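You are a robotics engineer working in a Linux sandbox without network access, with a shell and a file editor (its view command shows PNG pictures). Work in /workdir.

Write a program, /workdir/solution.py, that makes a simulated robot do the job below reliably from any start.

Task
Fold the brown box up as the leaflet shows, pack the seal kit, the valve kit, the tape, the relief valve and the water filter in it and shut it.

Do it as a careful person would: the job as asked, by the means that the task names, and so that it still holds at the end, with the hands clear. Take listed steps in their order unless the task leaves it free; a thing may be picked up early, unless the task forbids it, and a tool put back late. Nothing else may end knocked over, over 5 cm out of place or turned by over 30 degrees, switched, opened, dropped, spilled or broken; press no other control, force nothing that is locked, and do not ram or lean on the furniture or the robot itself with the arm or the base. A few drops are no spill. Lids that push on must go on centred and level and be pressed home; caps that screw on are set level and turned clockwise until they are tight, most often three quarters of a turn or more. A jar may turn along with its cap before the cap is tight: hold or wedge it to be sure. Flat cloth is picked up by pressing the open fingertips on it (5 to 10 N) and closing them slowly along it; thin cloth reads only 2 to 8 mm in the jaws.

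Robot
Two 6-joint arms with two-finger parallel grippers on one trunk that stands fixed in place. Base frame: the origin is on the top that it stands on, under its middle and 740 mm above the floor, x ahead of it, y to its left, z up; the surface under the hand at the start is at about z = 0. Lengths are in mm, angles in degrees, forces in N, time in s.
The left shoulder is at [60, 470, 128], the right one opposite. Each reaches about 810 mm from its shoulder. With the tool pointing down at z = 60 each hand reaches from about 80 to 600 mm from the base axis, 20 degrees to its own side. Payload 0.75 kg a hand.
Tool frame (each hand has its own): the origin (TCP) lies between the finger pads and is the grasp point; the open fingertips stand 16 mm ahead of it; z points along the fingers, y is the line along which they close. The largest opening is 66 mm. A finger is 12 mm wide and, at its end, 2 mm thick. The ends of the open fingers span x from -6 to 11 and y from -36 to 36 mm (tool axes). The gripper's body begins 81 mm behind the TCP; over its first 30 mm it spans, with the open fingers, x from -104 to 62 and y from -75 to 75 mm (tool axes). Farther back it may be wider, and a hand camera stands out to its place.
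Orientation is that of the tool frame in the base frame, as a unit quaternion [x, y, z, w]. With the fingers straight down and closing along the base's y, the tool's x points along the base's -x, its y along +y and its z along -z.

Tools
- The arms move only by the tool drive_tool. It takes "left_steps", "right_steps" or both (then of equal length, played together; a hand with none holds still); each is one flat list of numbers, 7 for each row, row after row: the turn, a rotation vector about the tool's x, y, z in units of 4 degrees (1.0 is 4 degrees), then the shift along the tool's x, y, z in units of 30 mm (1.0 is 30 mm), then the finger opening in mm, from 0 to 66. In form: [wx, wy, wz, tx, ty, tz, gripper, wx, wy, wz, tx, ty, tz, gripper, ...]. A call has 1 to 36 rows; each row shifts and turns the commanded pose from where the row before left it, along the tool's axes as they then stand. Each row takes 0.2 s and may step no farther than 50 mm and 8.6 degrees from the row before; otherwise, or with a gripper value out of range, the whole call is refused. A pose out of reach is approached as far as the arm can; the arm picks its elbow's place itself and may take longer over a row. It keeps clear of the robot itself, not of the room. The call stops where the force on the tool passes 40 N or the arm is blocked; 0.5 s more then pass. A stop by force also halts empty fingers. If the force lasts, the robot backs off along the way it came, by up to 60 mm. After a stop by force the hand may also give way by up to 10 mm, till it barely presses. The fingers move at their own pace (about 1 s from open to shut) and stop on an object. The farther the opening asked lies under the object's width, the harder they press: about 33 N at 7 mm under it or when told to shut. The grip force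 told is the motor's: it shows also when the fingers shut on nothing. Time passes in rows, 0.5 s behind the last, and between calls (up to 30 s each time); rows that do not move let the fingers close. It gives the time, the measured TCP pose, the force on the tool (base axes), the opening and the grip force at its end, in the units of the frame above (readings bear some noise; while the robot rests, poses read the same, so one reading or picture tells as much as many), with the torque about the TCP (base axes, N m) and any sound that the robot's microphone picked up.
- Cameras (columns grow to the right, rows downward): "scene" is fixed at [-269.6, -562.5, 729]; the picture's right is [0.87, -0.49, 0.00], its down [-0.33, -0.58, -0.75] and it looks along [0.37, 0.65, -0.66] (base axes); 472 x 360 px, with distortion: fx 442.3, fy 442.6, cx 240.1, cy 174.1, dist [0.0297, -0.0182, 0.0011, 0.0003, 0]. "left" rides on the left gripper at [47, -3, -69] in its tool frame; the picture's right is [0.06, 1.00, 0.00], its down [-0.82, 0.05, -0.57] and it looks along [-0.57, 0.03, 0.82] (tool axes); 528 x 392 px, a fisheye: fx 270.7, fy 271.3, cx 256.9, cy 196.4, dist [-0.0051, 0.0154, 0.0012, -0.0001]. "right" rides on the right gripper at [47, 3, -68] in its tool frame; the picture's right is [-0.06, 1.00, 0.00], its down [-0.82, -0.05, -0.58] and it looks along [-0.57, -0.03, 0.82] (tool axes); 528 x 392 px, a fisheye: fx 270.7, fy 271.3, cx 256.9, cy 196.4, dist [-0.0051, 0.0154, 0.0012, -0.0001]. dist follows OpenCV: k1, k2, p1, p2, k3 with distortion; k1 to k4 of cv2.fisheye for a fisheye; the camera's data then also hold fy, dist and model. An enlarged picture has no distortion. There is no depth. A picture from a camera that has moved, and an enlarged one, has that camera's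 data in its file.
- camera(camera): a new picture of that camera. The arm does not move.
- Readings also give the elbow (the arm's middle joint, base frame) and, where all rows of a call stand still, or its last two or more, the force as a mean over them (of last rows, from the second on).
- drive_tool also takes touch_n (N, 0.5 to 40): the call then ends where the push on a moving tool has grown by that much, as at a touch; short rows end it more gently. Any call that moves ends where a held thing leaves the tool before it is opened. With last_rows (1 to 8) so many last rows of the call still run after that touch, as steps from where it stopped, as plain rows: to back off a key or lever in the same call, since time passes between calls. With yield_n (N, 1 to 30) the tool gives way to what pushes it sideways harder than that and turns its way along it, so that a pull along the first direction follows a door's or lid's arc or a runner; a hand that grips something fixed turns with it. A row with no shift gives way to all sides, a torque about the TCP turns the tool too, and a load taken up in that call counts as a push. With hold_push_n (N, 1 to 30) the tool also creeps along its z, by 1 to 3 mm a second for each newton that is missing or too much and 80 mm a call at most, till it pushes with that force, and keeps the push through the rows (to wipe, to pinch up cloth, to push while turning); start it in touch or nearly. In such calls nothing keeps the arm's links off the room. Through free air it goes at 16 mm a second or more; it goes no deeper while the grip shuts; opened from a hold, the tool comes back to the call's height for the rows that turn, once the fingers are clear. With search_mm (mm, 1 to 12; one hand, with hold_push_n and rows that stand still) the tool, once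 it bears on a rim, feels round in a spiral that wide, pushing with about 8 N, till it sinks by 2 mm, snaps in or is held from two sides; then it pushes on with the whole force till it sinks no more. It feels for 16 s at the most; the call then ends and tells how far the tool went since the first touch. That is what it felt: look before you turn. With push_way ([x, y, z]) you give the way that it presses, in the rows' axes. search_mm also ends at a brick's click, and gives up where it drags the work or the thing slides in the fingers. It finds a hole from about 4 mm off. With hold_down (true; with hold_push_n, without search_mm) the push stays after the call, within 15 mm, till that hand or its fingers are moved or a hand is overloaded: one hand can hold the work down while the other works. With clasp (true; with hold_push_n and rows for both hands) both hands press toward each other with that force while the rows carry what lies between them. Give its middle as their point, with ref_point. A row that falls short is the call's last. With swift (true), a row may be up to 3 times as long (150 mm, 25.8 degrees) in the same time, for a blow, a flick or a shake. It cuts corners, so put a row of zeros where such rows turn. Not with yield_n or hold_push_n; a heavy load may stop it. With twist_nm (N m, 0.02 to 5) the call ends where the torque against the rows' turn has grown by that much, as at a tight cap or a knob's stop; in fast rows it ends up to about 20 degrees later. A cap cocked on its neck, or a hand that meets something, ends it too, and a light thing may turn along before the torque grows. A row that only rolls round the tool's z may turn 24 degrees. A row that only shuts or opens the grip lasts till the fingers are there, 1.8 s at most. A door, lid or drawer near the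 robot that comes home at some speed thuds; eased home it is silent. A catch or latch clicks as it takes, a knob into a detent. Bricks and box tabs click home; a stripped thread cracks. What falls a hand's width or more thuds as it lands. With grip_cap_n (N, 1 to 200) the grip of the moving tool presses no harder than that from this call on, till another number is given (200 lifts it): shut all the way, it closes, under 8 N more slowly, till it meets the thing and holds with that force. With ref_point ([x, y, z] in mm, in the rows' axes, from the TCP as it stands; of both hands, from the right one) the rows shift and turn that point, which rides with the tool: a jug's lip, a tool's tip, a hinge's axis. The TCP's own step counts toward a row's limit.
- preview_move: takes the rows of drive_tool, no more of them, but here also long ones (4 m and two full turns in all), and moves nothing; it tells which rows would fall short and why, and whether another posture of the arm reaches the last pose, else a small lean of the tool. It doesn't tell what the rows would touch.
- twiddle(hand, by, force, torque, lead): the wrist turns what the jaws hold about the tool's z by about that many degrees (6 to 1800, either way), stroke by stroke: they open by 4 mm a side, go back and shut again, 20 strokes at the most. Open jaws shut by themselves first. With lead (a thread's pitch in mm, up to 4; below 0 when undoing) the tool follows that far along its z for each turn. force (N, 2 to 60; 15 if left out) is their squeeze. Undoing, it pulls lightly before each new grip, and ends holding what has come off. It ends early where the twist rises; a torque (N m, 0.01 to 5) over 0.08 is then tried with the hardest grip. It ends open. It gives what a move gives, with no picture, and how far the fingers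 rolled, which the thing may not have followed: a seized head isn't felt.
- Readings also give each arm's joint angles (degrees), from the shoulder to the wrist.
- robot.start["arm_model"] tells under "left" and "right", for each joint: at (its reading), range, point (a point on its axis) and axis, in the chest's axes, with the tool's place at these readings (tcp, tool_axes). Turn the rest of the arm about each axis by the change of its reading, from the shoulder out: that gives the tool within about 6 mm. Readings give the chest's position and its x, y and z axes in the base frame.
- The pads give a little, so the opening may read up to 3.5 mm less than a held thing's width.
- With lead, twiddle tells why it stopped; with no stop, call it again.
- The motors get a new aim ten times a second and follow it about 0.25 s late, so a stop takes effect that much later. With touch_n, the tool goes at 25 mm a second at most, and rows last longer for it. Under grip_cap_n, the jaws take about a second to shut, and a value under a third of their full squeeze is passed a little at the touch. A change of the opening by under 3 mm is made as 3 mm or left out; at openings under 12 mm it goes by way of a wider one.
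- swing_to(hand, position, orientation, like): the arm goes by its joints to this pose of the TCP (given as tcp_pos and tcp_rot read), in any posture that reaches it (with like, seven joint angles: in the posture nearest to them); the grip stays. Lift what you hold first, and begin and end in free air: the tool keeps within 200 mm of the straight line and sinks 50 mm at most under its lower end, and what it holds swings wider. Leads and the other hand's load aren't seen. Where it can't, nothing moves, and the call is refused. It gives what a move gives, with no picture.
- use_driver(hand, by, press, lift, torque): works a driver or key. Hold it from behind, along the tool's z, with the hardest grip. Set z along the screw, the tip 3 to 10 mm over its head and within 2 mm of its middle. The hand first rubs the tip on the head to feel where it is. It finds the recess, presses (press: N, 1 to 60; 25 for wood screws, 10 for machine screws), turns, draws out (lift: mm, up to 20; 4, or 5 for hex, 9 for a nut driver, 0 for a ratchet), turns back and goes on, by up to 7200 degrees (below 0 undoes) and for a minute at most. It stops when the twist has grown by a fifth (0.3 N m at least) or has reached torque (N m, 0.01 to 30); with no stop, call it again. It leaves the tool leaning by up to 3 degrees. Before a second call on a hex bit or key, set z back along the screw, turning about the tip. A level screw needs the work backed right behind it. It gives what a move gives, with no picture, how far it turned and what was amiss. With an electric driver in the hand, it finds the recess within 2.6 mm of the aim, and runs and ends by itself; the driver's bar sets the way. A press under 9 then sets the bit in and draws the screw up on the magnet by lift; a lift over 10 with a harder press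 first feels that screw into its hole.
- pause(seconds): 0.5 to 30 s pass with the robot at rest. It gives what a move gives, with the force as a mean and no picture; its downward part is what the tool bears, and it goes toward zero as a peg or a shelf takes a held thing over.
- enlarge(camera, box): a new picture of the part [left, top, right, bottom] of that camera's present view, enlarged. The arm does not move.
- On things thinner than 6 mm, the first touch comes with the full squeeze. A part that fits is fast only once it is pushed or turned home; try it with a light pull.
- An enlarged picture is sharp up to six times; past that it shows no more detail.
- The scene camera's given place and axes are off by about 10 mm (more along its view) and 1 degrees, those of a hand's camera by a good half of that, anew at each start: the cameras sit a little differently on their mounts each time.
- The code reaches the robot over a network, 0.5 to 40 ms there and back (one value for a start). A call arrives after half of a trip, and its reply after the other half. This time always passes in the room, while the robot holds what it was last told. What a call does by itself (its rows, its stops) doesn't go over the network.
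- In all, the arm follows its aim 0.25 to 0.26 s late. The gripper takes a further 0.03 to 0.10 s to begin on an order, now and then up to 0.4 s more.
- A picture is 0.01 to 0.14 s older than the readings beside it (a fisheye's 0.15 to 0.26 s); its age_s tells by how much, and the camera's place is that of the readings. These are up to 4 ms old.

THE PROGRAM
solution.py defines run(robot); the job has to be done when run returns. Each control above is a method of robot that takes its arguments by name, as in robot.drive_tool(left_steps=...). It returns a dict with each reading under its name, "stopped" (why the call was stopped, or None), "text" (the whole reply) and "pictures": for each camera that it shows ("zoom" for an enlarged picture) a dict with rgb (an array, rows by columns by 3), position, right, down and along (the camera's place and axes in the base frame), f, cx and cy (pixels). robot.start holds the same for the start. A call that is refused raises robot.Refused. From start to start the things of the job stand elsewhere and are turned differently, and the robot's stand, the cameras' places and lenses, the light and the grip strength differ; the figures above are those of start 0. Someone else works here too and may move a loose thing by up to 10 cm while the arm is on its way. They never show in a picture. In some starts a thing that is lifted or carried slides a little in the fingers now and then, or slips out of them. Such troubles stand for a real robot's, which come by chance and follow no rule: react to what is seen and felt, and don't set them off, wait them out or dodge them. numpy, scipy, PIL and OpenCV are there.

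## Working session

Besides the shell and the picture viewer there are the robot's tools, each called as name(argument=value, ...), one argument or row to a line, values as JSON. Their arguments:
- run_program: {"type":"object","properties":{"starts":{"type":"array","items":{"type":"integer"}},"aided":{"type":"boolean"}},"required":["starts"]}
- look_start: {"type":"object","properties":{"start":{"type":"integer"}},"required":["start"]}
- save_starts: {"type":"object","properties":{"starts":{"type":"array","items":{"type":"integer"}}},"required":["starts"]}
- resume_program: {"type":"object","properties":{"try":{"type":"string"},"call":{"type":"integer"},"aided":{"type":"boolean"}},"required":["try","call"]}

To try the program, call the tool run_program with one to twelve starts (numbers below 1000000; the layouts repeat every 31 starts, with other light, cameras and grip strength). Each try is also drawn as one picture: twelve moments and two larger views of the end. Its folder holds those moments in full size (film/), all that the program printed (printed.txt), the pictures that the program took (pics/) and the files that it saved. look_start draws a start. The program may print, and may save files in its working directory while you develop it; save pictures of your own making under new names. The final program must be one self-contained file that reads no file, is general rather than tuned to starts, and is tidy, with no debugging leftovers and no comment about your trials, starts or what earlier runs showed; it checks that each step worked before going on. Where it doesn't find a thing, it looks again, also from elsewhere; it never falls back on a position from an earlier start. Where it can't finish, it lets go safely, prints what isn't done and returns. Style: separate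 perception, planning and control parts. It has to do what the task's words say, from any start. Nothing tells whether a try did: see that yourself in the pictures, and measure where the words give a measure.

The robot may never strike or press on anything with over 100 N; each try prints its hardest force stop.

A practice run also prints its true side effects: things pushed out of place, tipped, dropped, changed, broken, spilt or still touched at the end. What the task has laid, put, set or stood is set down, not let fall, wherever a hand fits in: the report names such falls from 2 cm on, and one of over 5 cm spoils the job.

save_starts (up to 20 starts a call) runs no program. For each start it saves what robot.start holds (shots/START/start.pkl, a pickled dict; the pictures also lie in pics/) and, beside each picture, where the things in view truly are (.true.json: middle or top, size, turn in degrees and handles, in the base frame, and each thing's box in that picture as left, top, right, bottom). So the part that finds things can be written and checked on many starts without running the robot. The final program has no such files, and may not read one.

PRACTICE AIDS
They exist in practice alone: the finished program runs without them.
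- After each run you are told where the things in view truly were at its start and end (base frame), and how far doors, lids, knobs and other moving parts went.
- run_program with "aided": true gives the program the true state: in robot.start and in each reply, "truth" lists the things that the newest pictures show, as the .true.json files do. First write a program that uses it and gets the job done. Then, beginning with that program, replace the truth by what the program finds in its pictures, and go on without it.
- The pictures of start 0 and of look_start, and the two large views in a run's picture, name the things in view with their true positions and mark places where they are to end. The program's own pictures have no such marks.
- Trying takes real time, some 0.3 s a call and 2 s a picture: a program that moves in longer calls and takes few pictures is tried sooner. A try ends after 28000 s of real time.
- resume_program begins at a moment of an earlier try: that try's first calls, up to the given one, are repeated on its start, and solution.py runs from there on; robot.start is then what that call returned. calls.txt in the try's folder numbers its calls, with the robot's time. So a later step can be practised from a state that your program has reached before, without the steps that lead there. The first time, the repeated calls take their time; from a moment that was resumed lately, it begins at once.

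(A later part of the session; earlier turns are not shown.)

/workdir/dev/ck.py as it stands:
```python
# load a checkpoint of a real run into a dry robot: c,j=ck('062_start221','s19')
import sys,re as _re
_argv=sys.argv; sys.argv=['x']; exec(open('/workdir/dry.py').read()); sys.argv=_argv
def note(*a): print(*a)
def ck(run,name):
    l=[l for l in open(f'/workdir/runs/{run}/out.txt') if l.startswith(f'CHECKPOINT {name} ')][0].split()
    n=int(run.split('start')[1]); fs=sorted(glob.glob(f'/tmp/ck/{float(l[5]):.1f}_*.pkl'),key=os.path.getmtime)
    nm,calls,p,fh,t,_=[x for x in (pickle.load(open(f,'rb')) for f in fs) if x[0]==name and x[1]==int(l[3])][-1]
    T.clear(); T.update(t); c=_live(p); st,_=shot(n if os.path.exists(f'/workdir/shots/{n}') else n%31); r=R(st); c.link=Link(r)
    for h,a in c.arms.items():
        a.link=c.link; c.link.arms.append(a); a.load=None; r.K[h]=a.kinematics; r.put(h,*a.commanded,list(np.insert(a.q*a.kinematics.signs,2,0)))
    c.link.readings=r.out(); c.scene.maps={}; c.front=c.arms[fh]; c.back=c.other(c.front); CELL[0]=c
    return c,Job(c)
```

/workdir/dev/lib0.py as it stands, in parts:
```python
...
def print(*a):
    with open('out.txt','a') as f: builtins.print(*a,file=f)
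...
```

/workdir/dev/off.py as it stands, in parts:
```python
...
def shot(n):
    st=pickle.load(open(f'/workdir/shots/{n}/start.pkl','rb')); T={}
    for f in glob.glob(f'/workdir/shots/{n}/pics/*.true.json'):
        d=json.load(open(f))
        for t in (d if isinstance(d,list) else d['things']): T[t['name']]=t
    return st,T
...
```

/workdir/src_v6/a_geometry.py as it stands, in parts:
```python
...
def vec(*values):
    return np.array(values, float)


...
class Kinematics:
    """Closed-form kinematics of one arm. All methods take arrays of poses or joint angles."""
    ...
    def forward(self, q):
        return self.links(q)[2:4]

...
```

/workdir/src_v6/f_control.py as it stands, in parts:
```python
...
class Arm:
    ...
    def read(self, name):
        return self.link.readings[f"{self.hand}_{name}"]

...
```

```bash
cd /workdir; cat > /tmp/t5.py <<'E'
exec(open('/workdir/dev/ck.py').read())
import glob,collections
st,tr=shot(0); K={h:Kinematics(st['arm_model'][h],vec(*st['chest position'])) for h in('left','right')}
S=collections.defaultdict(list)
for r in sorted(glob.glob('/workdir/runs/06[124567]_*'))+sorted(glob.glob('/workdir/runs/059_*')):
    LOG_,P=pickle.load(open(f'{r}/log.pkl','rb')); last=None
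    for e in LOG_:
        for h in e:
            f=e[h][3]
            if f[2]<-17 and np.hypot(*f[:2])>8.5:
                q=e[h][0]; tcp,tool=K[h].forward(q); lean=np.degrees(np.arccos(-tool[2,2])); rd=np.array(e[h][6])
                reach=np.linalg.norm((tcp-K[h].shoulder)[:2]); key_=(h,round(lean/6),round(reach/40))
                if reach>400 and key_!=last: S[(int(round((lean-10)/12)*12+10),int(np.sign(tool[2,0])))].append(f"{rd[:2]@f[:2]/(f[:2]@f[:2]):.1f}({np.degrees(np.arcsin(tool[2,1]))*np.sign(tool[:2,1]@f[:2]):.0f})")
                last=key_
for k in sorted(S): print(k,len(S[k]),*S[k][:70])
E
python3 /tmp/t5.py 2>&1 | cut -c1-700
```

```text
(10, -1) 4 -0.8(0) -1.2(-0) -0.7(-4) -1.1(-4)
(22, -1) 15 -0.3(3) -0.8(-2) 0.2(5) -0.9(-2) -0.8(0) -0.8(-2) 0.1(4) 0.4(5) -0.8(0) -1.0(-2) -1.2(-4) -1.0(1) -0.5(0) -1.0(-2) -0.9(-3)
(34, -1) 55 -0.6(1) -0.5(1) -1.0(2) -0.9(2) -0.8(-2) -0.8(1) -0.9(2) -1.0(2) -0.8(-2) -0.8(-0) -0.8(1) -0.9(4) -0.9(-6) -0.8(-6) -0.8(1) -0.9(-1) -0.6(1) -0.8(-1) -1.0(2) -0.9(0) -1.0(-0) -0.7(-1) -0.9(2) -0.8(0) -0.9(1) -0.9(3) 0.1(6) -0.8(4) -1.0(1) -0.8(1) -0.8(1) -0.9(1) -0.9(-1) -0.8(-1) -0.8(0) -0.8(0) -1.0(5) -0.7(5) -1.0(5) -1.0(2) -0.7(0) -1.1(-0) -0.8(2) -1.0(-2) -0.8(-1) -1.0(2) -1.0(2) -0.8(-2) -1.1(5) -0.9(5) -0.9(5) -0.7(5) -1.1(5) -1.0(-6) -1.0(3)
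(34, 1) 1 -0.6(4)
(46, -1) 46 -0.1(1) -0.3(1) -0.9(4) -0.5(-5) -0.4(-0) -0.2(2) 0.0(-1) -0.9(-0) -0.2(-0) -0.7(-0) -0.5(-0) -0.8(-0) -0.5(-0) -0.7(-0) -0.1(0) -0.9(0) -0.2(-0) -0.3(6) -0.0(2) -0.6(0) -0.1(4) -0.2(0) -0.3(4) -0.5(4) -0.5(4) -0.3(4) -0.4(4) 0.0(4) -0.5(4) -0.3(4) -0.1(-2) -0.2(1) -0.2(-1) -0.2(-1) 0.0(-1) -0.1(-6) -0.1(-5) -0.0(-5) -0.1(-5) -0.0(-5) -0.2(-6) -0.2(-5) -0.1(-5) 0.0(1) -0.0(-0) -0.0(-3)
```

```bash
cd /workdir && ls && wc -l src/*.py && cat src/e_planning.py
```

```text
ch.sh
dev
dry.py
dryall.sh
last.sh
log.sh
mk.sh
mont.py
old
pics
runs
shots
solution.py
src
src_v1
src_v2
src_v3
src_v4
src_v5
src_v6
start0
sub.py
view
   141 src/a_geometry.py
   224 src/b_models.py
   479 src/c_perception.py
   456 src/e_planning.py
   226 src/f_control.py
   277 src/g_cell.py
   666 src/h_job.py
  2469 total


# ======================================================================================
# Planning
# ======================================================================================

AMPLE = 18.0        # more free space than this round an arm counts for nothing
RANDOM = np.random.default_rng(0)


@dataclass(frozen=True)
class Aim:
    """The tool's point `contact` is to be at `point`, pushing with `force`; gap None keeps the grip.

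    `box` is how the box stands by then, where the hand changes that.
    """
    point: np.ndarray
    tool: np.ndarray
    gap: float = None
    force: np.ndarray = field(default_factory=ZERO.copy)
    contact: np.ndarray = field(default_factory=TIP.copy)
    speed: float = None
    box: Box = None

    @property
    def tcp(self):
        return self.point - self.tool @ self.contact

    def moved(self, shift, **changes):
        """The same aim shifted, and without force or speed of its own unless they are given."""
        return replace(self, **{"point": self.point + shift, "force": ZERO, "speed": None, **changes})

    def backed(self, by, **changes):
        """The same aim drawn back along the fingers."""
        return self.moved(-by * self.tool[:, 2], **changes)


def posture(roll, lean=0.0, toward=0.0):
    """The downward tool, rolled about the vertical, its fingers then leant toward a bearing."""
    return turn(turn(Z, toward) @ -Y, lean) @ turn(Z, roll) @ DOWN


def segment_distance(points, start, end):
    share = np.clip((points - start) @ (end - start) / ((end - start) ** 2).sum(), 0, 1)
    return np.linalg.norm(points - start - share[..., None] * (end - start), axis=-1)


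def mast_distance(points):
    return np.minimum(segment_distance(points, vec(0, 0, 60), vec(-170, 0, 700)) - 36,
                      np.maximum(np.hypot(points[..., 0], points[..., 1]) - 48, points[..., 2] - 55))


@dataclass
class Room:
    """What stands on the table, as far as it is known."""
    shoulders: list
    box: Box
    leaflet: Placed = None
    board: Placed = None
    doubt: float = 0.0      # how far leaflet and board may be from where they are taken to be

    def distance(self, points):
        """Distance from everything that must not be touched: camera mast, leaflet and spares."""
        return np.minimum(self.things_distance(points), mast_distance(points))

    def holds(self, place):
        """Whether a place lies within the walls of the box."""
        return (np.abs(self.box.local(place.at(0, 0, 0))[:2]) < (95, 72)).all()

    def level(self, place):
        """The height of what a thing at this place lies on."""
        on_board = (np.abs(self.board.local(place.at(0, 0, 0))) < BOARD).all()
        return CARD if self.holds(place) else BOARD[2] * on_board

    def things_distance(self, points):
        nearest = np.full(points.shape[:-1], 1e3)
        if self.leaflet:
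            local = self.leaflet.local(points)
            face = (local - vec(0, -LEAFLET[1], 0)) @ unit(vec(0, -LEAFLET[2], LEAFLET[1] + LEAFLET_TOP))
            nearest = np.minimum(nearest, np.maximum(block_distance(local, LEAFLET * vec(-1, -1, 0), LEAFLET), face))
        for size in (BOARD, LOAD) if self.board else ():
            nearest = np.minimum(nearest, block_distance(self.board.local(points), size * vec(-1, -1, 0), size))
        return nearest - self.doubt

    def plinth_distance(self, points):
        """Distance from the arms' own turrets and base plates."""
        nearest = np.full(points.shape[:-1], 1e3)
        for shoulder in self.shoulders:
            local = points - shoulder * vec(1, 1, 0)
            nearest = np.minimum.reduce([
                nearest, segment_distance(local, ZERO, shoulder * Z) - 66, np.linalg.norm(points - shoulder, axis=-1) - 86,
                np.maximum(np.hypot(local[..., 0], local[..., 1]) - 108, local[..., 2] - 20),
                block_distance(local, vec(-200, -55, 0), vec(0, 55, 65))])
        return nearest


class Planner:
    """Finds postures and ways for one arm among the things on the table and the other arm."""

    def __init__(self, arm, room, other_balls=None):
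        self.arm, self.room, self.other_balls = arm, room, other_balls

    def clearance(self, q, gap, box=None, spared=None):
        """Free space round the arm for each row of joint angles.

        With `spared`, the fingers are at work: they may touch the table and all panels but those.
        """
        centres, radii = self.arm.balls(np.atleast_2d(q), gap)
        box, fingers = box or self.room.box, 2 * len(FINGER_BALLS)
        free = np.minimum(centres[..., 2], box.distance(centres))
        if spared is not None:
            free[:, :fingers] = box.distance(centres[:, :fingers], spared) + 8
        free = np.minimum.reduce([free, self.room.distance(centres), mast_distance(self.arm.as_read(centres)) - 3])
        free[:, :-LINK_BALLS] = np.minimum(free, self.room.plinth_distance(centres))[:, :-LINK_BALLS]
        if self.other_balls:
            between = cdist(centres.reshape(-1, 3), self.other_balls[0]) - self.other_balls[1]
            free = np.minimum(free, between.min(1).reshape(free.shape) - 5)
        return (free - radii).min(1)

    def ease(self, q):
        """For each row of joint angles, a penalty for awkward joints, in mm of free space."""
        room = self.arm.kinematics.room(q)
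        awkward = np.maximum(12 - room, 0) + np.maximum(30 - q[:, 4], 0) + np.maximum(50 - q[:, 2], 0)
        return np.where((room < 2) | (q[:, 4] < 12), -100.0, -0.2 * awkward - 0.01 * np.abs(q[:, 3]))

    def assess(self, motions, boxes, spared=()):
        """For motions of equally many aims: their merits, and the balls that the arm sweeps."""
        count = len(motions[0])
        q = self.arm.joints_for([aim for motion in motions for aim in motion])
        merits = self.ease(q).reshape(-1, count).min(1)
        q = q.reshape(-1, count, 6)
        merits -= 100 * (np.abs(np.diff(q, axis=1)).max((1, 2), initial=0) > 120)
        merits -= 0.01 * np.abs(q[:, 0] - self.arm.q).sum(1)
        free, swept = np.full(len(motions), AMPLE), []
        for k, aim in enumerate(motions[0]):
            gap = self.arm.gap if aim.gap is None else aim.gap
            for box in [aim.box] if aim.box else boxes:
                free = np.minimum(free, self.clearance(q[:, k], gap, box, spared))
            swept.append(self.arm.balls(q[:, k], gap))
        return merits + free, np.concatenate([c for c, _ in swept], 1), np.concatenate([r for _, r in swept])

    def route(self, goal, gap):
        """Joint angles to pass through on a free way to the goal, or None."""
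        start = self.arm.q
        if self.clearance(goal, gap)[0] < -3:
            return None
        needed = min(25.0, self.clearance([start, goal], gap).min() - 2)
        ways = [[start, goal]]
        lifts = (0, 40, 90, 160, 240)
        for before, after in itertools.product(lifts, lifts):
            ways.append([start, self.raised(start, before), self.raised(goal, after), goal])
        for _ in range(150):
            between = np.array([self.raised(start, RANDOM.uniform(0, 120)), self.raised((start + goal) / 2, 120),
                                self.raised(goal, RANDOM.uniform(0, 120))])
            between += RANDOM.normal(size=(3, 6)) * np.outer((0.2, 1, 0.2), (20, 25, 25, 15, 25, 30))
            ways.append([start, *between, goal])
        ways.sort(key=lambda way: np.linalg.norm(np.diff(way, axis=0) * vec(1, 1, 1, .3, .4, .2), axis=1).sum())
        best, most = None, -np.inf
        for way in ways:
            q = np.vstack([np.linspace(a, b, 2 + int(np.abs((b - a) * vec(1, 1, 1, .5, .5, .3)).max() / 2.5))
                           for a, b in zip(way, way[1:])])
            if self.arm.kinematics.room(q).min() < min(0, self.arm.kinematics.room(start)):
                continue
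            if self.clearance(q[::5], gap).min() > most and self.clearance(q, gap).min() > most:
                best, most = way, self.clearance(q, gap).min()
                if most >= needed:
                    break
        return best if most >= min(needed, 4) else None

    def raised(self, q, height):
        """The same wrist angles with the wrist so much higher."""
        tcp, tool = self.arm.kinematics.forward(q)
        higher = self.arm.kinematics.inverse(tcp + height * Z, tool, q)
        if self.arm.kinematics.room(higher) > 2 and higher[4] > 12:
            return higher
        return q - vec(0, height / 10, 0, 0, 0, 0)

    def lookouts(self, targets, distances, count):
        """Free postures from which the hand's camera sees one of the targets."""
        place, axes = self.arm.mount
        gaze = axes @ unit(vec(0, -0.3, 1))     # above the fingers, which fill the picture's foot
        aims = []
        for _ in range(count):
            target = targets[RANDOM.integers(len(targets))]
            away = target - self.arm.kinematics.shoulder
            bearing = atan2(away[1], away[0])
            tool = posture(bearing + RANDOM.uniform(-110, 110), RANDOM.uniform(0, 50),
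                           bearing + RANDOM.uniform(-130, 130))
            aims.append(Aim(target, tool, contact=place + RANDOM.uniform(*distances) * gaze))
        q = self.arm.joints_for(aims)
        steep = np.array([(aim.tool @ gaze)[2] < -0.6 for aim in aims])
        q = q[steep & (self.arm.kinematics.room(q) > 10) & (q[:, 4] > 22) & (np.abs(q[:, 3]) < 70)]
        if not len(q) or self.clearance(q, OPEN).max() <= 35:
            raise Trouble(f"the {self.arm.hand} hand has nowhere to look from")
        return q[self.clearance(q, OPEN) > 35]


def spread_out(postures, count):
    """So many of the postures as unlike each other as can be, in the order of their roll."""
    scaled = postures * vec(2, 2, 2, 1.5, 1.5, 0.5)
    chosen = [np.linalg.norm(scaled - scaled.mean(0), axis=1).argmin()]
    while len(chosen) < min(count, len(postures)):
        chosen.append(cdist(scaled, scaled[chosen]).min(1).argmax())
    return sorted(postures[chosen], key=lambda q: q[5])


def best_pair(first, second):
    """Merit and indices of the best motions of two arms that keep clear of each other."""
    (merits, centres, radii), (other_merits, other_centres, other_radii) = first, second
    others = np.argsort(-other_merits)[:300]
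    best = -np.inf, 0, 0
    for index in np.argsort(-merits)[:12]:
        apart = (cdist(other_centres[others].reshape(-1, 3), centres[index]) - radii).min(1)
        apart = np.minimum((apart.reshape(len(others), -1) - other_radii).min(1) - 5, AMPLE)
        parts = np.array([np.full(len(others), merits[index]), other_merits[others], apart])
        total = parts.min(0) + 0.3 * (parts.mean(0) - parts.min(0))
        best = max(best, (total.max(), index, others[total.argmax()]))
    note("pair", round(best[0], 1), round(merits[best[1]], 1), round(other_merits[best[2]], 1))
    return best


def facing(fingers, closing):
    """The tool whose fingers point one way and close along another."""
    return np.column_stack([np.cross(closing, fingers), closing, fingers])


def across(box, panel, lean, side):
    """The tool that closes across a panel's crease, its fingers leaning toward the box's middle."""
    outward = box.axes @ vec(*PANELS[panel].outward, 0)
    return facing(-Z * cos(lean) - outward * sin(lean), side * (outward * cos(lean) - Z * sin(lean)))


def pressing_aims(box, spots, shoulder):
    """Ways to press the base down with both open fingertips at one of the spots."""
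    aims = []
    for spot, lean, aside, roll in itertools.product(spots, (10, 22, 34, 46), range(-75, 76, 25), (0, 180)):
        point = box.point("base", spot) + 4.75 * sin(lean) * Z
        toward = atan2(*(point - shoulder)[1::-1]) + aside
        aims.append(Aim(point, posture(toward + roll, lean, toward), OPEN))
    return aims


def lever(crease, spot):
    return (spot - PANELS[crease].spot(0, 0)) @ vec(*PANELS[crease].outward, 0)


def free_edge(panel):
    return PANELS[panel].spot(PANELS[panel].width(0), 0)


def lifting_aims(box, crease, panel, side, angle, squeeze, leans=(3, -8), gap=0.0):
    """A finger is set on the table at a panel's edge, pressed against it and taken up with it.

    The back of the shut fingers has the best hold on an edge that lies flat; an open finger scoops up a raised one.
    """
    edge, rise = free_edge(panel), angle - box.angles[crease]
    start, outward = box.point(panel, edge), box.axes @ vec(*PANELS[panel].outward, 0)
    beside, slope = (gap / 2, 0.1) if gap else (-2.5, -0.25)
    contact = TIP + side * beside * Y + start[2] / cos(leans[0] + 6) * vec(0, slope * side, -1)
    down = Aim(start, across(box, panel, leans[0], side), gap, -7 * Z - squeeze[0] * outward, contact, 10)
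    aims = [down.moved((7 + start[2] * sin(leans[0] + 6)) * outward, force=-10 * Z, speed=15), down]
    for bend in np.linspace(0, rise, 9)[1:]:
        bent = box.folded({crease: box.angles[crease] + bend})
        out, inner = bent.directions(panel)
        force = (min(1, bend / 20) * 0.8 * PANELS[crease].moment / lever(crease, edge) * inner
                 - np.interp(bend, (5, rise), squeeze) * out)
        aims.append(replace(down, point=bent.point(panel, edge), force=force, speed=15 + 2 * start[2],
                            tool=across(box, panel, np.interp(bend, (0, 25), leans), side)))
    return aims


def pushing_aim(box, panel, along, side, lean, gap, force, overlap=14):
    """The back of a finger behind a panel's free edge."""
    out, inner = box.directions(panel)
    edge, tool = box.point(panel, PANELS[panel].spot(PANELS[panel].width(along), along)), across(box, panel, lean, side)
    back = -tool[:, 2] * cos(22) - side * tool[:, 1] * sin(22)
    up = back if back @ inner > 0 else out
    overlap = min(overlap, (edge[2] - 1) / max(up[2], 0.01))
    return Aim(edge - overlap * up, tool, gap, force, TIP - (gap / 2 + 1.3) * side * Y, box=box)


def folding_aims(box, panel, along, side, angle):
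    """Shut fingers take a panel from where it stands round to the angle."""
    start, push, aims = box.angles[panel], PANELS[panel].moment / (PANELS[panel].width(along) - 10), []
    for now in np.linspace(start, angle, 10):
        bent = box.folded({panel: now})
        out, inner = bent.directions(panel)
        force = push * ((min(1, (now - start) / 25) + max(0, now - 135) / 16) * inner - max(0, 1.6 - now / 50) * out)
        aims.append(pushing_aim(bent, panel, along, side, min(22, 11 + now / 6), 0.0, force))
    return aims


def rolling_aims(box, side):
    """One finger pushes the front wall up and takes the inner wall over and down; the other closes in behind."""
    aims = []
    for share in np.linspace(0, 1, 6):
        bent = box.folded({"front": box.angles["front"] * (1 - share) + 86 * share})
        aims.append(pushing_aim(bent, "inner", 0, side, 14, min(OPEN, 20 + 80 * share), 2 * share * bent.directions("inner")[1]))
    for bend in range(155, int(max(14, min(box.angles["rim"] + box.angles["inner"], 120))), -10)[::-1]:
        rim = min(max(bend / 2, bend - 13), 96)
        bent = box.folded({"front": 88, "rim": rim, "inner": bend - rim})
        gap = min(OPEN, box.local(bent.point("inner", PANELS["inner"].spot(42, 0)))[1] + 92 + (155 - bend) / 3)
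        force = (np.interp(bend, (15, 75, 115, 155), (3, 6, 9, 7)) * bent.directions("inner")[1]
                 + np.interp(bend, (75, 115, 155), (-3, 0, -4)) * Z)
        aims.append(pushing_aim(bent, "inner", 0, side, 14 - bend / 13, gap, force, min(14, 20 - bend / 13)))
    return aims


def latching_aim(box, side, lean):
    """The fingers squeeze the double wall. As they lean further, they lift its tabs across the base."""
    return Aim(box.at(0, -75, 14), across(box, "front", lean, side), 0.0)


def pinching_aims(box, panel, spots, inward, leans=(0, -15, 15, -30, 30)):
    """Ways to take a panel between the fingertips at one of the spots, coming in along `inward`."""
    rotation = box.frames[panel][0]
    return [Aim(box.point(panel, spot + CARD / 2 * Z), rotation @ facing(turn(Z, lean) @ inward, side * Z), 26.0)
            for spot, lean, side in itertools.product(spots, leans, (1, -1))]


def carried(aim, box, there, panel="base"):
    """The aim of a hand that holds a panel, once the box has got there."""
    (rotation, shift), (new_rotation, new_shift) = box.frames[panel], there.frames[panel]
    change = new_rotation @ rotation.T
    return Aim(change @ (aim.point - shift) + new_shift, change @ aim.tool, contact=aim.contact, box=there)


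def passing(box, angles, count):
    """So many stages of the box on its way to these angles, from how it stands on."""
    return [box.folded({name: box.angles[name] + share * (angle - box.angles[name]) for name, angle in angles.items()})
            for share in np.linspace(0, 1, count)]


def creasing_aims(box, wing, side, lean):
    """The fingers come down beside a raised wing, sweep it inward astride the lid and squeeze it flat."""
    out = PANELS[wing].outward[0]
    tool = box.frames["lid"][0] @ facing(turn(Z, -lean * out) @ -Y, side * Z)
    aims = [Aim(box.point("lid", vec(out * x, 255, z)), tool, gap, -push * out * box.axes @ X, speed=20 if push else 60)
            for x, z, gap, push in ((143, 7, 44, 0), (125, 7, 44, 0), (92, 8, 44, 4), (90, 7, 22, 3), (89, 3, 0, 2))]
    return [aims[0].backed(32)] + aims


def drawing_aims(box, along, index, bend):
    """The flap of the rocked box is pinched, bent up a little, and drawn round the back crease as the box comes level.

    The pull keeps the lid's own crease straight until the back wall stands. A little bend is then put into it,
    which leaves the lid steep enough for the hand to get at its wings.
    """
    start = box.folded({"flap": bend})
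    grip = pinching_aims(start, "flap", [vec(along, 312, 0)], -Y, (0, -20, 20, -40, 40))[index]
    stages = passing(start, {"back": 88, "lid": max(box.angles["lid"], 12), "flap": -8}, 10)
    stages += passing(stages[-1], {"back": 90, "lid": 29, "flap": -18}, 3)[1:]
    aims = [carried(grip, start, there.tipped(-box.tip * level, "front"), "flap")
            for there, level in zip(stages[1:], (0, 0.1, 0.2, 0.4, 0.6, 0.8, 1, 1, 1, 1, 1))]
    return [replace(grip, gap=OPEN)] + [replace(aim, force=pull * aim.box.directions("lid")[0])
                                        for aim, pull in zip(aims, [4] * 9 + [1, 0])]


def lowering_aims(boxes, side, lean, tilt):
    """One finger pushes the lid over from behind. The other comes down behind the back wall and keeps the box there."""
    aims = []
    for box in boxes:
        slope = box.lid_slope
        reach = np.interp(slope, (90, 130, 146, 154, 165, 180), (131, 62, 57, 62, 58, 56))
        force = np.interp(slope, (55, 100), (0, 250)) / reach * box.directions("lid")[1]
        aim = pushing_aim(box, "lid", 0, side, np.interp(slope, (50, 100, 135), (lean, 24, 35)),
                          np.interp(slope, (90, 125), (0, OPEN)), force, 153 - reach)
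        aims.append(replace(aim, tool=turn(aim.tool[:, 1], side * tilt) @ aim.tool))
    return aims


def tucking_aims(boxes, tool):
    """The tip of the shut fingers on the flap's outer face."""
    return [Aim(np.maximum(box.point("flap", vec(0, 316, -2)), (-np.inf, -np.inf, 64)), tool, 50.0, box=box,
                force=(box.angles["flap"] - boxes[0].angles["flap"]) / 9 * box.directions("flap")[1]) for box in boxes]


def taking_aim(place, z, side, gap, shoulder):
    """The hand across a thing's length, its fingertips just off the surface at height z.

    Close to its own shoulder the hand leans away from it.
    """
    away = (place.at(0, 0, 0) - shoulder) * vec(1, 1, 0)
    lean = np.clip((184 - np.linalg.norm(away)) / 1.6, 0, 14)
    tool = turn(np.cross(Z, unit(away)), lean) @ facing(-Z, side * place.axes @ Y)
    return Aim(place.at(0, 0, z + max(4.0, 1 + abs(tool[2, 1]) * gap / 2)), tool, gap)


def footprint(name, place, fingers=0.0):
    """Points over a spare, and so far out to both sides of its middle."""
    length, width, _ = SPARES[name].size
    spots = [(x * length, y * width) for x in np.linspace(-0.5, 0.5, 5) for y in np.linspace(-0.5, 0.5, 4)]
    return np.array([place.at(x, y, 0) for x, y in spots + [(0, side * (width / 2 + fingers)) for side in (1, -1)]])


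def wall_room(name, place):
    """How far a spare at this place of the box's frame is out of the way of walls, wings and flap."""
    return -block_distance(footprint(name, place), vec(-89, -66, -99), vec(89, 75, 99)).max()


def free_berth(name, packed):
    """The spare's own berth, or the nearest free place if another one has come to lie there."""
    def merit(place):
        points = footprint(name, place, 7)
        free = [block_distance(there.local(points), -vec(*SPARES[other].size) / 2, vec(*SPARES[other].size) / 2).min()
                for other, there in packed.items()]
        return min(3, wall_room(name, place), *free) - 0.02 * place.off(own)

    own = SPARES[name].berth
    if merit(own) > 0:
        return own
    return max((Placed(*place) for place in itertools.product(range(-60, 61, 6), range(-40, 49, 6), (0, 90))), key=merit)


def sliding_room(room, box, places, rising):
    """Free space round the box for each row of x, y and yaw.

    Flat card slides under the robot's feet: only the `rising` panels have to be clear of those.
    """
    points = box.local(EDGES.place(box)[0][::4])
    high = np.isin(np.array(list(PANELS))[EDGES.panel[::4]], rising)
    points = np.einsum("nij,pj->npi", turn(Z, places[:, 2]), points) + (places * vec(1, 1, 0))[:, None]
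    return np.minimum.reduce([room.things_distance(points).min(1) + 4, room.distance(points[:, high]).min(1),
                              room.plinth_distance(points[:, high]).min(1), np.full(len(places), 14)])


def berth(room, wish, rising):
    """A place near the wished one where the box is clear of things."""
    place = vec(wish.x, wish.y, wish.yaw)
    best = place
    for step, count in ((vec(5, 5, 2), 7), (vec(1.5, 1.5, 0.5), 3)):
        places = best + step * np.array(list(itertools.product(range(-count, count + 1), repeat=3)))
        free = sliding_room(room, wish, places, rising)
        best = places[(free - 0.15 * np.linalg.norm((places - place) * vec(1, 1, 3), axis=1)).argmax()]
    note("berth", best, round(sliding_room(room, wish, best[None], rising)[0]))
    return replace(wish, x=best[0], y=best[1], yaw=best[2])


def flat_berth(room, wish, side):
    """A place near the wished one where the flat blank is clear of things and a hand fits in beside its side."""
    def merit(box):
        return min(0, room.things_distance(EDGES.place(box)[0]).min() - 16,
                   room.things_distance(box.point(side, PANELS[side].ring)).min() - 52) - 0.2 * box.off(wish)

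    return max((wish.moved(vec(x, y, 0)) for x in range(-48, 13, 4) for y in range(-30, 31, 6)), key=merit)


def sliding_way(room, goal, rising):
    """The places to slide the box through on the freest way to the goal."""
    start, end = (vec(box.x, box.y, box.yaw) for box in (room.box, goal))
    middles = start + (end - start) * np.array(list(itertools.product((0.5, 0, 1, 1.5), (0.5, 0.1, 0.9), (0.5, 0, 1, 1.5))))
    free = [sliding_room(room, goal, np.r_[np.linspace(start, middle, 8), np.linspace(middle, end, 8)], rising).min()
            for middle in middles]
    middle = middles[np.argmax(np.round(free))]
    note("way", middle, round(max(free)))
    return [replace(goal, x=middle[0], y=middle[1], yaw=middle[2]), goal]
```

```bash
cd /workdir && sed -n 1,420p src/h_job.py
```

```text
# ======================================================================================
# The job
# ======================================================================================

@dataclass(frozen=True)
class Step:
    """A part of the job: what puts the box in place for it, what does it, and the creases in doubt if it fails."""
    name: str
    place: Callable
    act: Callable
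    doubtful: list


class Job:
    """The steps of the leaflet, the packing and the shutting."""

    REAR_SPOTS = [vec(x, y, CARD) for x in (-55, -30, 0, 30, 55) for y in (20, 35, 45)]
    LOWERING_STYLES = list(itertools.product((1, -1), (10, 0), (0, -10, 10, -20, 20)))
    LOCKED = {"front": 90, "rim": 82, "inner": 98}

    def __init__(self, cell):
        self.cell = cell
        self.mirror = np.sign(cell.back.kinematics.shoulder[1])
        self.far, self.near = ("right", "left") if self.mirror > 0 else ("left", "right")
        self.packed = {}        # places of the spares that are in, in the box's frame

    @property
    def box(self):
        return self.cell.box

    def expect(self, angles):
        self.cell.room.box = self.box.folded(angles)

    def station(self, x, y, yaw):
        """The box at a place that is given as for a lid that points to the robot's left."""
        yaw = self.box.yaw + wrap(90 - self.mirror * (90 - yaw) - self.box.yaw)
        return replace(self.box, x=x, y=self.mirror * y, yaw=yaw)

    def take_stand(self, styles, motion, spots, press, boxes, spared, folders=None):
        """Brings one hand over the start of a motion while the other presses the base down at one of the spots.

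        Gives the hand that is to move and the style of motion that suits it.
        """
        cell, motions, plans = self.cell, [motion(style) for style in styles], []
        for folder in folders or (cell.back, cell.front):
            holder = cell.other(folder)
            holds = pressing_aims(boxes[0], spots, holder.kinematics.shoulder)
            merit, chosen, hold = best_pair(cell.assess(folder, motions, boxes[:1]),
                                            cell.assess(holder, [[aim] for aim in holds], boxes, spared))
            plans.append((merit, chosen, folder, holder, holds[hold]))
            if merit > 12:
                break
        merit, chosen, folder, holder, hold = max(plans, key=lambda plan: plan[0])
        if merit < -6:
            raise Trouble("the hands have no room to work together")
        cell.approach({folder: motions[chosen][0], holder: hold.moved(20 * Z)})
        self.hold(holder, carried(hold, boxes[0], self.box), press)
        return folder, styles[chosen]

    @staticmethod
    def hold(holder, aim, press):
        holder.follow([aim.moved(3 * Z), aim.moved(ZERO, speed=20), aim.moved(ZERO, force=-press * Z)])

    @staticmethod
    def spots_facing(side):
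        """Places on the base in line with a push on the middle of a side."""
        return [PANELS[side].spot(-inside, 0, CARD) for inside in (105, 120, 135, 150)]

    @staticmethod
    def check_grip(arm, name, least=0.8, most=6.0):
        if not least < arm.read("finger_gap") < most:
            raise Trouble(f"the {name} is not between the fingers")

    def work(self, folder, aims, speed=60.0):
        """Moves the folding hand while the holding hand leans against its push."""
        holder = self.cell.other(folder)
        steps = folder.steps_along(aims, speed)
        against = [(holder.q, replace(holder.aim, force=holder.aim.force * Z - aim.force * vec(0.55, 0.55, 0)))
                   for _, aim in steps]
        return play({folder: steps, holder: against})

    def withdraw(self, heights):
        """Lifts hands straight up to the given heights."""
        play({arm: arm.steps_along([arm.aim.moved(ZERO), arm.aim.moved(max(0, z - arm.aim.point[2]) * Z)], 100)
              for arm, z in heights.items()})

    def lift_edge(self, folder, aims):
        """Runs `lifting_aims` at the height at which the finger feels the table, and lets go."""
        folder.follow([aims[0].moved(5 * Z), aims[0]])
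        level = np.clip(folder.miss()[2], -2, 3) * Z
        show(folder, "down")
        self.work(folder, [replace(aims[1], point=aims[1].point + level)])
        show(folder, "push")
        self.work(folder, [replace(aim, point=aim.point + level) for aim in aims[2:]])
        show(folder, "lift")
        self.work(folder, [aim.moved(12 * unit(aims[0].point - aims[1].point)) for aim in aims[:3:-1]], 90)

    def overfold(self, folder, name, style):
        """Pushes a side far over, holds it until the crease has set and backs off along the same way."""
        aims, outward = folding_aims(self.box, name, *style, 156), self.box.axes @ vec(*PANELS[name].outward, 0)
        folder.follow([aims[0].moved(12 * outward + 12 * Z)], rest=3)
        self.work(folder, [aims[0].moved(7 * outward)] + aims)
        show(folder, "over")
        unloaded = folder.bias
        for _ in range(3):
            self.cell.wait(2)
            folder.trim()
            self.work(folder, aims[-1:])
        show(folder, "held")
        self.expect({name: 91, **{ear: -36 for ear in PANELS if PANELS[ear].parent == name}})
        aims = folding_aims(self.box, name, *style, 156)
        self.work(folder, [aim.moved(4 * outward) for aim in aims[::-3]] + [aims[0].moved(12 * outward + 30 * Z)], 90)
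        folder.bias = unloaded

    def draw_out(self):
        """The back hand presses on the flat blank and draws it to where both hands have room for its far side."""
        cell, arm = self.cell, self.cell.back
        for _ in range(3):
            box = self.box
            wish = self.station(np.clip(box.x, 75, 200), np.clip(self.mirror * box.y, 60, 180), 0)
            goal = flat_berth(cell.room, replace(wish, yaw=box.yaw), f"{self.far} side")
            if box.off(goal) < 15 and box.x < goal.x + 9:
                return
            holds = pressing_aims(box, [vec(0, 50, CARD)], arm.kinematics.shoulder)
            hold = holds[cell.assess(arm, [[aim, carried(aim, box, goal)] for aim in holds])[0].argmax()]
            cell.approach({arm: hold.moved(20 * Z), cell.front: cell.resting(cell.front)})
            self.hold(arm, hold, 18)
            there = carried(hold, box, goal)
            arm.follow([replace(there, force=6 * unit(there.point - hold.point) - 18 * Z)], 30, rest=2)
            show(arm, "drawn")
            self.withdraw({arm: 90})
            cell.room.box = goal
            cell.measure(slack=12)

    def lift_side(self, name):
        cell, outward = self.cell, self.box.axes @ vec(*PANELS[name].outward, 0)

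        def lifting(side):
            return lifting_aims(self.box, name, name, side, 50, (19, 15))

        def motion(side):
            """With room for the soft arms to be commanded toward each other, and to spring there if the edge slips."""
            aims = lifting(side)
            return [aims[0].moved(28 * Z), *aims[::3], aims[6].moved(-36 * outward)]

        folder, side = self.take_stand((1, -1), motion, self.spots_facing(name), 24, [self.box], [], [cell.back])
        cell.measure()
        for _ in range(4):
            self.lift_edge(folder, lifting(side))
            self.expect({name: 19})
            cell.measure([name])
            if self.box.angles[name] > 11:
                self.withdraw({cell.front: 25, folder: 60})
                return
        raise Trouble(f"the {name} does not rise")

    def fold_side(self, name):
        """Leaflet step 2."""
        cell = self.cell
        if self.box.angles[name] < 11:
            self.lift_side(name)

        def motion(style):
            aims = folding_aims(self.box, name, *style, 156)[::3]
            return [aims[0].moved(12 * self.box.axes @ vec(*PANELS[name].outward, 0) + 28 * Z)] + aims

        folder, style = self.take_stand(list(itertools.product((0, -15, 15), (1, -1))), motion, self.spots_facing(name),
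                                        24, [self.box, self.box.folded({name: 156})], [])
        for enough in (82, 62, 62):
            self.overfold(folder, name, style)
            cell.measure([name])
            if self.box.angles[name] > enough:
                self.expect({name: 92})
                self.withdraw({cell.other(folder): 25, folder: 75})
                return
        raise Trouble(f"the {name} does not stand")

    def fold_ear(self, name):
        """Leaflet step 3."""
        cell, wall = self.cell, PANELS[name].parent
        up = vec(*PANELS[wall].outward, 0)

        def plan(index):
            box = self.box.folded({name: max(0, self.box.angles[name])})
            grip = pinching_aims(box, name, [PANELS[name].spot(44, 0) + 7 * up], -up)[index]
            out, inner = box.directions(name)
            return (grip.moved(-24 * inner - 8 * out, gap=OPEN), replace(grip, gap=40.0),
                    [carried(grip, box, there, name) for there in passing(box, {name: 154}, 23)])

        def motion(index):
            astride, _, turning = plan(index)
            return [astride.backed(40)] + turning[:1] + turning[2::4]

        spots = [vec(x, y, CARD) for x in (-45, 0, 45) for y in (-165, -110, -50, 0, 50, 110)]
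        folder, index = self.take_stand(range(10), motion, spots, 18,
                                        [self.box.folded({name: angle}) for angle in (0, 154)], STANDING)
        astride, grip, turning = plan(index)
        folder.follow([astride.backed(30), astride, grip])
        folder.grip(0, grip_cap_n=10)
        show(folder, "grip")
        self.check_grip(folder, name)
        self.expect({name: 40})
        self.work(folder, turning)
        cell.wait(6)
        show(folder, "held")
        self.check_grip(folder, name)
        self.expect({name: 89})
        folder.follow([aim for aim in turning[::-1] if aim.box.angles[name] > 88])
        folder.grip(26, grip_cap_n=200)
        folder.follow([folder.aim.backed(45)], 100)
        self.withdraw({cell.other(folder): 25})
        cell.measure()

    def lift_front(self):
        """Leaflet step 4."""
        cell = self.cell
        if sliding_room(cell.room, self.box, vec(self.box.x, self.box.y, self.box.yaw)[None], FRONT)[0] < 6:
            self.slide_to(170, 200, 0, FRONT, 6)

        def lifting(box, side):
            if box.point("inner", free_edge("inner"))[2] < 11:
                return lifting_aims(box.folded({"front": 0}), "front", "inner", side, 42, (16, 9))
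            return lifting_aims(box, "front", "inner", side, 84, (5, 0), (26, 26), OPEN)

        def motion(side):
            aims = lifting(self.box, side)
            return [aims[0].moved(25 * Z)] + aims[::4] + lifting(self.box.folded({"front": 9}), side)[::4]

        folder, side = self.take_stand((1, -1), motion, self.REAR_SPOTS, 22, [self.box], STANDING, [cell.front])
        for _ in range(6):
            self.lift_edge(folder, lifting(self.box, side))
            self.expect({"front": 40 if folder.gap else 9})
            cell.measure(["front"])
            if self.box.angles["front"] > 30:
                self.withdraw({cell.back: 70, folder: 75})
                return
        raise Trouble("the front wall does not rise")

    def roll_front(self):
        """Leaflet steps 5 and 6."""
        cell, outward = self.cell, self.box.axes @ -Y

        def motion(side):
            return [rolling_aims(self.box, side)[0].moved(16 * outward + 5 * Z)] + rolling_aims(self.box, side)[::3]

        folder, side = self.take_stand((1, -1), motion, self.REAR_SPOTS, 22, [self.box], STANDING, [cell.front])
        cell.measure([], ["front"])
        aims = rolling_aims(self.box, side)
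        folder.follow([aims[0].moved(7 * outward)])
        self.work(folder, aims[:6])
        self.work(folder, aims[6:], 30)
        show(folder, "rolled")
        self.expect(self.LOCKED)
        clicks = 0
        for lean in (0, 9) * 5:
            if clicks < 2:
                clicks += folder.follow([latching_aim(self.box, side, lean)], 8, rest=2).count("click")
                show(folder, lean)
        folder.grip(30)
        self.withdraw({cell.back: 70, folder: 70})
        cell.measure(["front"] if clicks < 2 else [])
        if self.box.angles["front"] < 82:
            self.expect({"rim": 45, "inner": 55})
            raise Trouble("the tabs have not clicked home")
        self.expect(self.LOCKED)

    def take_front(self):
        """The front hand pinches the double wall."""
        cell, arm = self.cell, self.cell.front

        def motion(side):
            grip = Aim(self.box.at(0, -78, 28), across(self.box, "front", 2, side), 30.0)
            return [grip.backed(40), grip]

        side = cell.choose(arm, (1, -1), motion)
        cell.approach({arm: motion(side)[0]})
        arm.follow(motion(side))
        arm.grip(0)
        self.check_grip(arm, "front wall", 5, 13)
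        return motion(side)[1]

    def draw_lid_up(self):
        """The back hand takes the lid of the rocked box by its flap and swings it up."""
        cell, holder, folder = self.cell, self.cell.front, self.cell.back

        def motion(style):
            aims = drawing_aims(self.box, *style)
            return [aims[0].backed(40)] + aims

        style = cell.choose(folder, list(itertools.product((0, -60, 60), range(10), (18, 28))), motion)
        cell.approach({folder: motion(style)[0]}, ["back"])
        grip, *aims = drawing_aims(self.box, *style)
        folder.follow([grip])
        folder.grip(0)
        show(folder, "grip")
        self.check_grip(folder, "flap")
        together({folder: aims, holder: [replace(carried(holder.aim, self.box, aim.box), force=aim.force * vec(-1, -1, 0))
                                         for aim in aims]}, 70)
        cell.wait(5)
        show(folder, "up")
        self.check_grip(folder, "flap")
        self.release_panel(folder, "flap", {"back": 42, "lid": self.box.angles["lid"], "flap": 0})

    def raise_back(self):
        """Leaflet step 7. The front hand keeps hold of the box and rocks it, which takes the lid off the table."""
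        cell, holder = self.cell, self.cell.front
        cell.travel({cell.back: cell.resting(cell.back)})
        hold, level = replace(self.take_front(), gap=None), self.box
        cell.room.box = level.tipped(-20, "front")
        try:
            holder.follow([carried(hold, level, self.box)], 15)
            show(holder, "rocked")
            self.draw_lid_up()
        except Trouble:
            cell.let_go(cell.back)
            cell.room.box = level
            raise
        finally:
            holder.follow([hold], 30)
        holder.grip(30)
        self.withdraw({holder: 70})
        cell.measure(["lid"], slack=8)
        if self.box.angles["back"] < 15 or self.box.lid_slope < 32:
            raise Trouble("the back wall does not stand")

    def press_base(self):
        """The front hand holds the box down near its back wall, leaning out of the other hand's way."""
        cell, arm, box = self.cell, self.cell.front, self.box
        if arm.aim.force[2] < -20:
            return
        holds = [aim for aim in pressing_aims(box, [vec(0, 60, CARD)], arm.kinematics.shoulder)
                 if aim.tool[:, 2] @ box.axes @ Y > 0.33]
        hold = holds[cell.assess(arm, [[aim] for aim in holds], spared=HINGES)[0].argmax()]
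        cell.approach({arm: hold.backed(40)})
        self.hold(arm, carried(hold, box, self.box), 31)
        cell.measure([], ["back", "lid"])

    def turn_panel(self, folder, name, grip, stages, seconds, resting):
        """Pinches a panel, takes it through the stages, holds it there and lets it go where it rests."""
        box = self.box
        folder.follow([grip])
        folder.grip(0)
        show(folder, "grip")
        self.check_grip(folder, name)
        self.work(folder, [carried(grip, box, there, name) for there in stages])
        self.cell.wait(seconds)
        show(folder, "held")
        self.check_grip(folder, name)
        self.release_panel(folder, name, resting)

    def release_panel(self, folder, name, resting):
        """Takes a held panel to where it rests and lets it go."""
        held = folder.aim
        folder.follow([carried(held, held.box, there, name) for there in passing(held.box, resting, 8)])
        self.cell.room.box = folder.aim.box
        folder.grip(30)
        folder.follow([folder.aim.backed(32)])
        show(folder, "off")

    def raise_wing(self, name):
        cell, folder, box = self.cell, self.cell.back, self.box
        stages, out = passing(box, {name: 116}, 19), PANELS[name].outward[0]
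        grips = [replace(grip, gap=50.0) for grip in
                 pinching_aims(box, name, [vec(out * 134, 257, 0)], -Y, -out * vec(-8, 0, 6, 13, 25))]
        grip = grips[cell.choose(folder, range(len(grips)), lambda index: [grips[index].backed(40)] + [
            carried(grips[index], box, there, name) for there in stages[::3]])]
        cell.travel({folder: grip.backed(40)})
        folder.trim()
        self.turn_panel(folder, name, grip, stages, 4, {name: 65})

    def fold_wing(self, name):
        """Leaflet step 8, first half."""
        self.press_base()
        if self.box.angles[name] < 50:
            self.raise_wing(name)
        cell, folder = self.cell, self.cell.back
        aims = creasing_aims(self.box, name, *cell.choose(folder, list(itertools.product((1, -1), (2, 8))),
                                                          lambda style: creasing_aims(self.box, name, *style)))
        cell.travel({folder: aims[0]})
        folder.trim()
        self.work(folder, aims[:4])
        show(folder, "swept")
        self.work(folder, aims[4:])
        cell.wait(6)
        show(folder, f"flat {folder.read('finger_gap')} {folder.read('finger_force')}")
        self.check_grip(folder, name, most=9)
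        folder.grip(22)
        self.work(folder, [aim.moved(ZERO) for aim in aims[3::-1]])
        show(folder, "out")
        self.expect({name: 101})
        cell.measure([name], ["back", "lid"])
        if self.box.angles[name] < 80:
            raise Trouble(f"the {name} has sprung back")

    def fold_flap(self):
        """Leaflet step 8, second half. The lid is laid back meanwhile, which spares the wrist."""
        self.press_base()
        cell, folder, box = self.cell, self.cell.back, self.box

        def plan(style):
            along, index, back = style
            grip = pinching_aims(box, "flap", [vec(along, 316, 0)], -Y, (0, -18, 18))[index]
            return replace(grip, gap=50.0), passing(box, {"flap": 112, "back": back}, 16)

        def motion(style):
            grip, stages = plan(style)
            return [grip.backed(40)] + [carried(grip, box, there, "flap") for there in stages[::3]]

        grip, stages = plan(cell.choose(folder, list(itertools.product((0, -45, 45), range(6), (32, 22, 12))), motion))
        cell.travel({folder: grip.backed(40)})
        folder.trim()
        self.turn_panel(folder, "flap", grip, stages, 6, {"flap": 62, "back": box.angles["back"]})
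        cell.measure(["lid"])
        if self.box.angles["flap"] < 35:
            raise Trouble("the flap has sprung back")
        cell.front.follow([cell.front.aim.moved(ZERO), cell.front.aim.backed(40)])
        cell.travel({folder: cell.resting(folder)})
```

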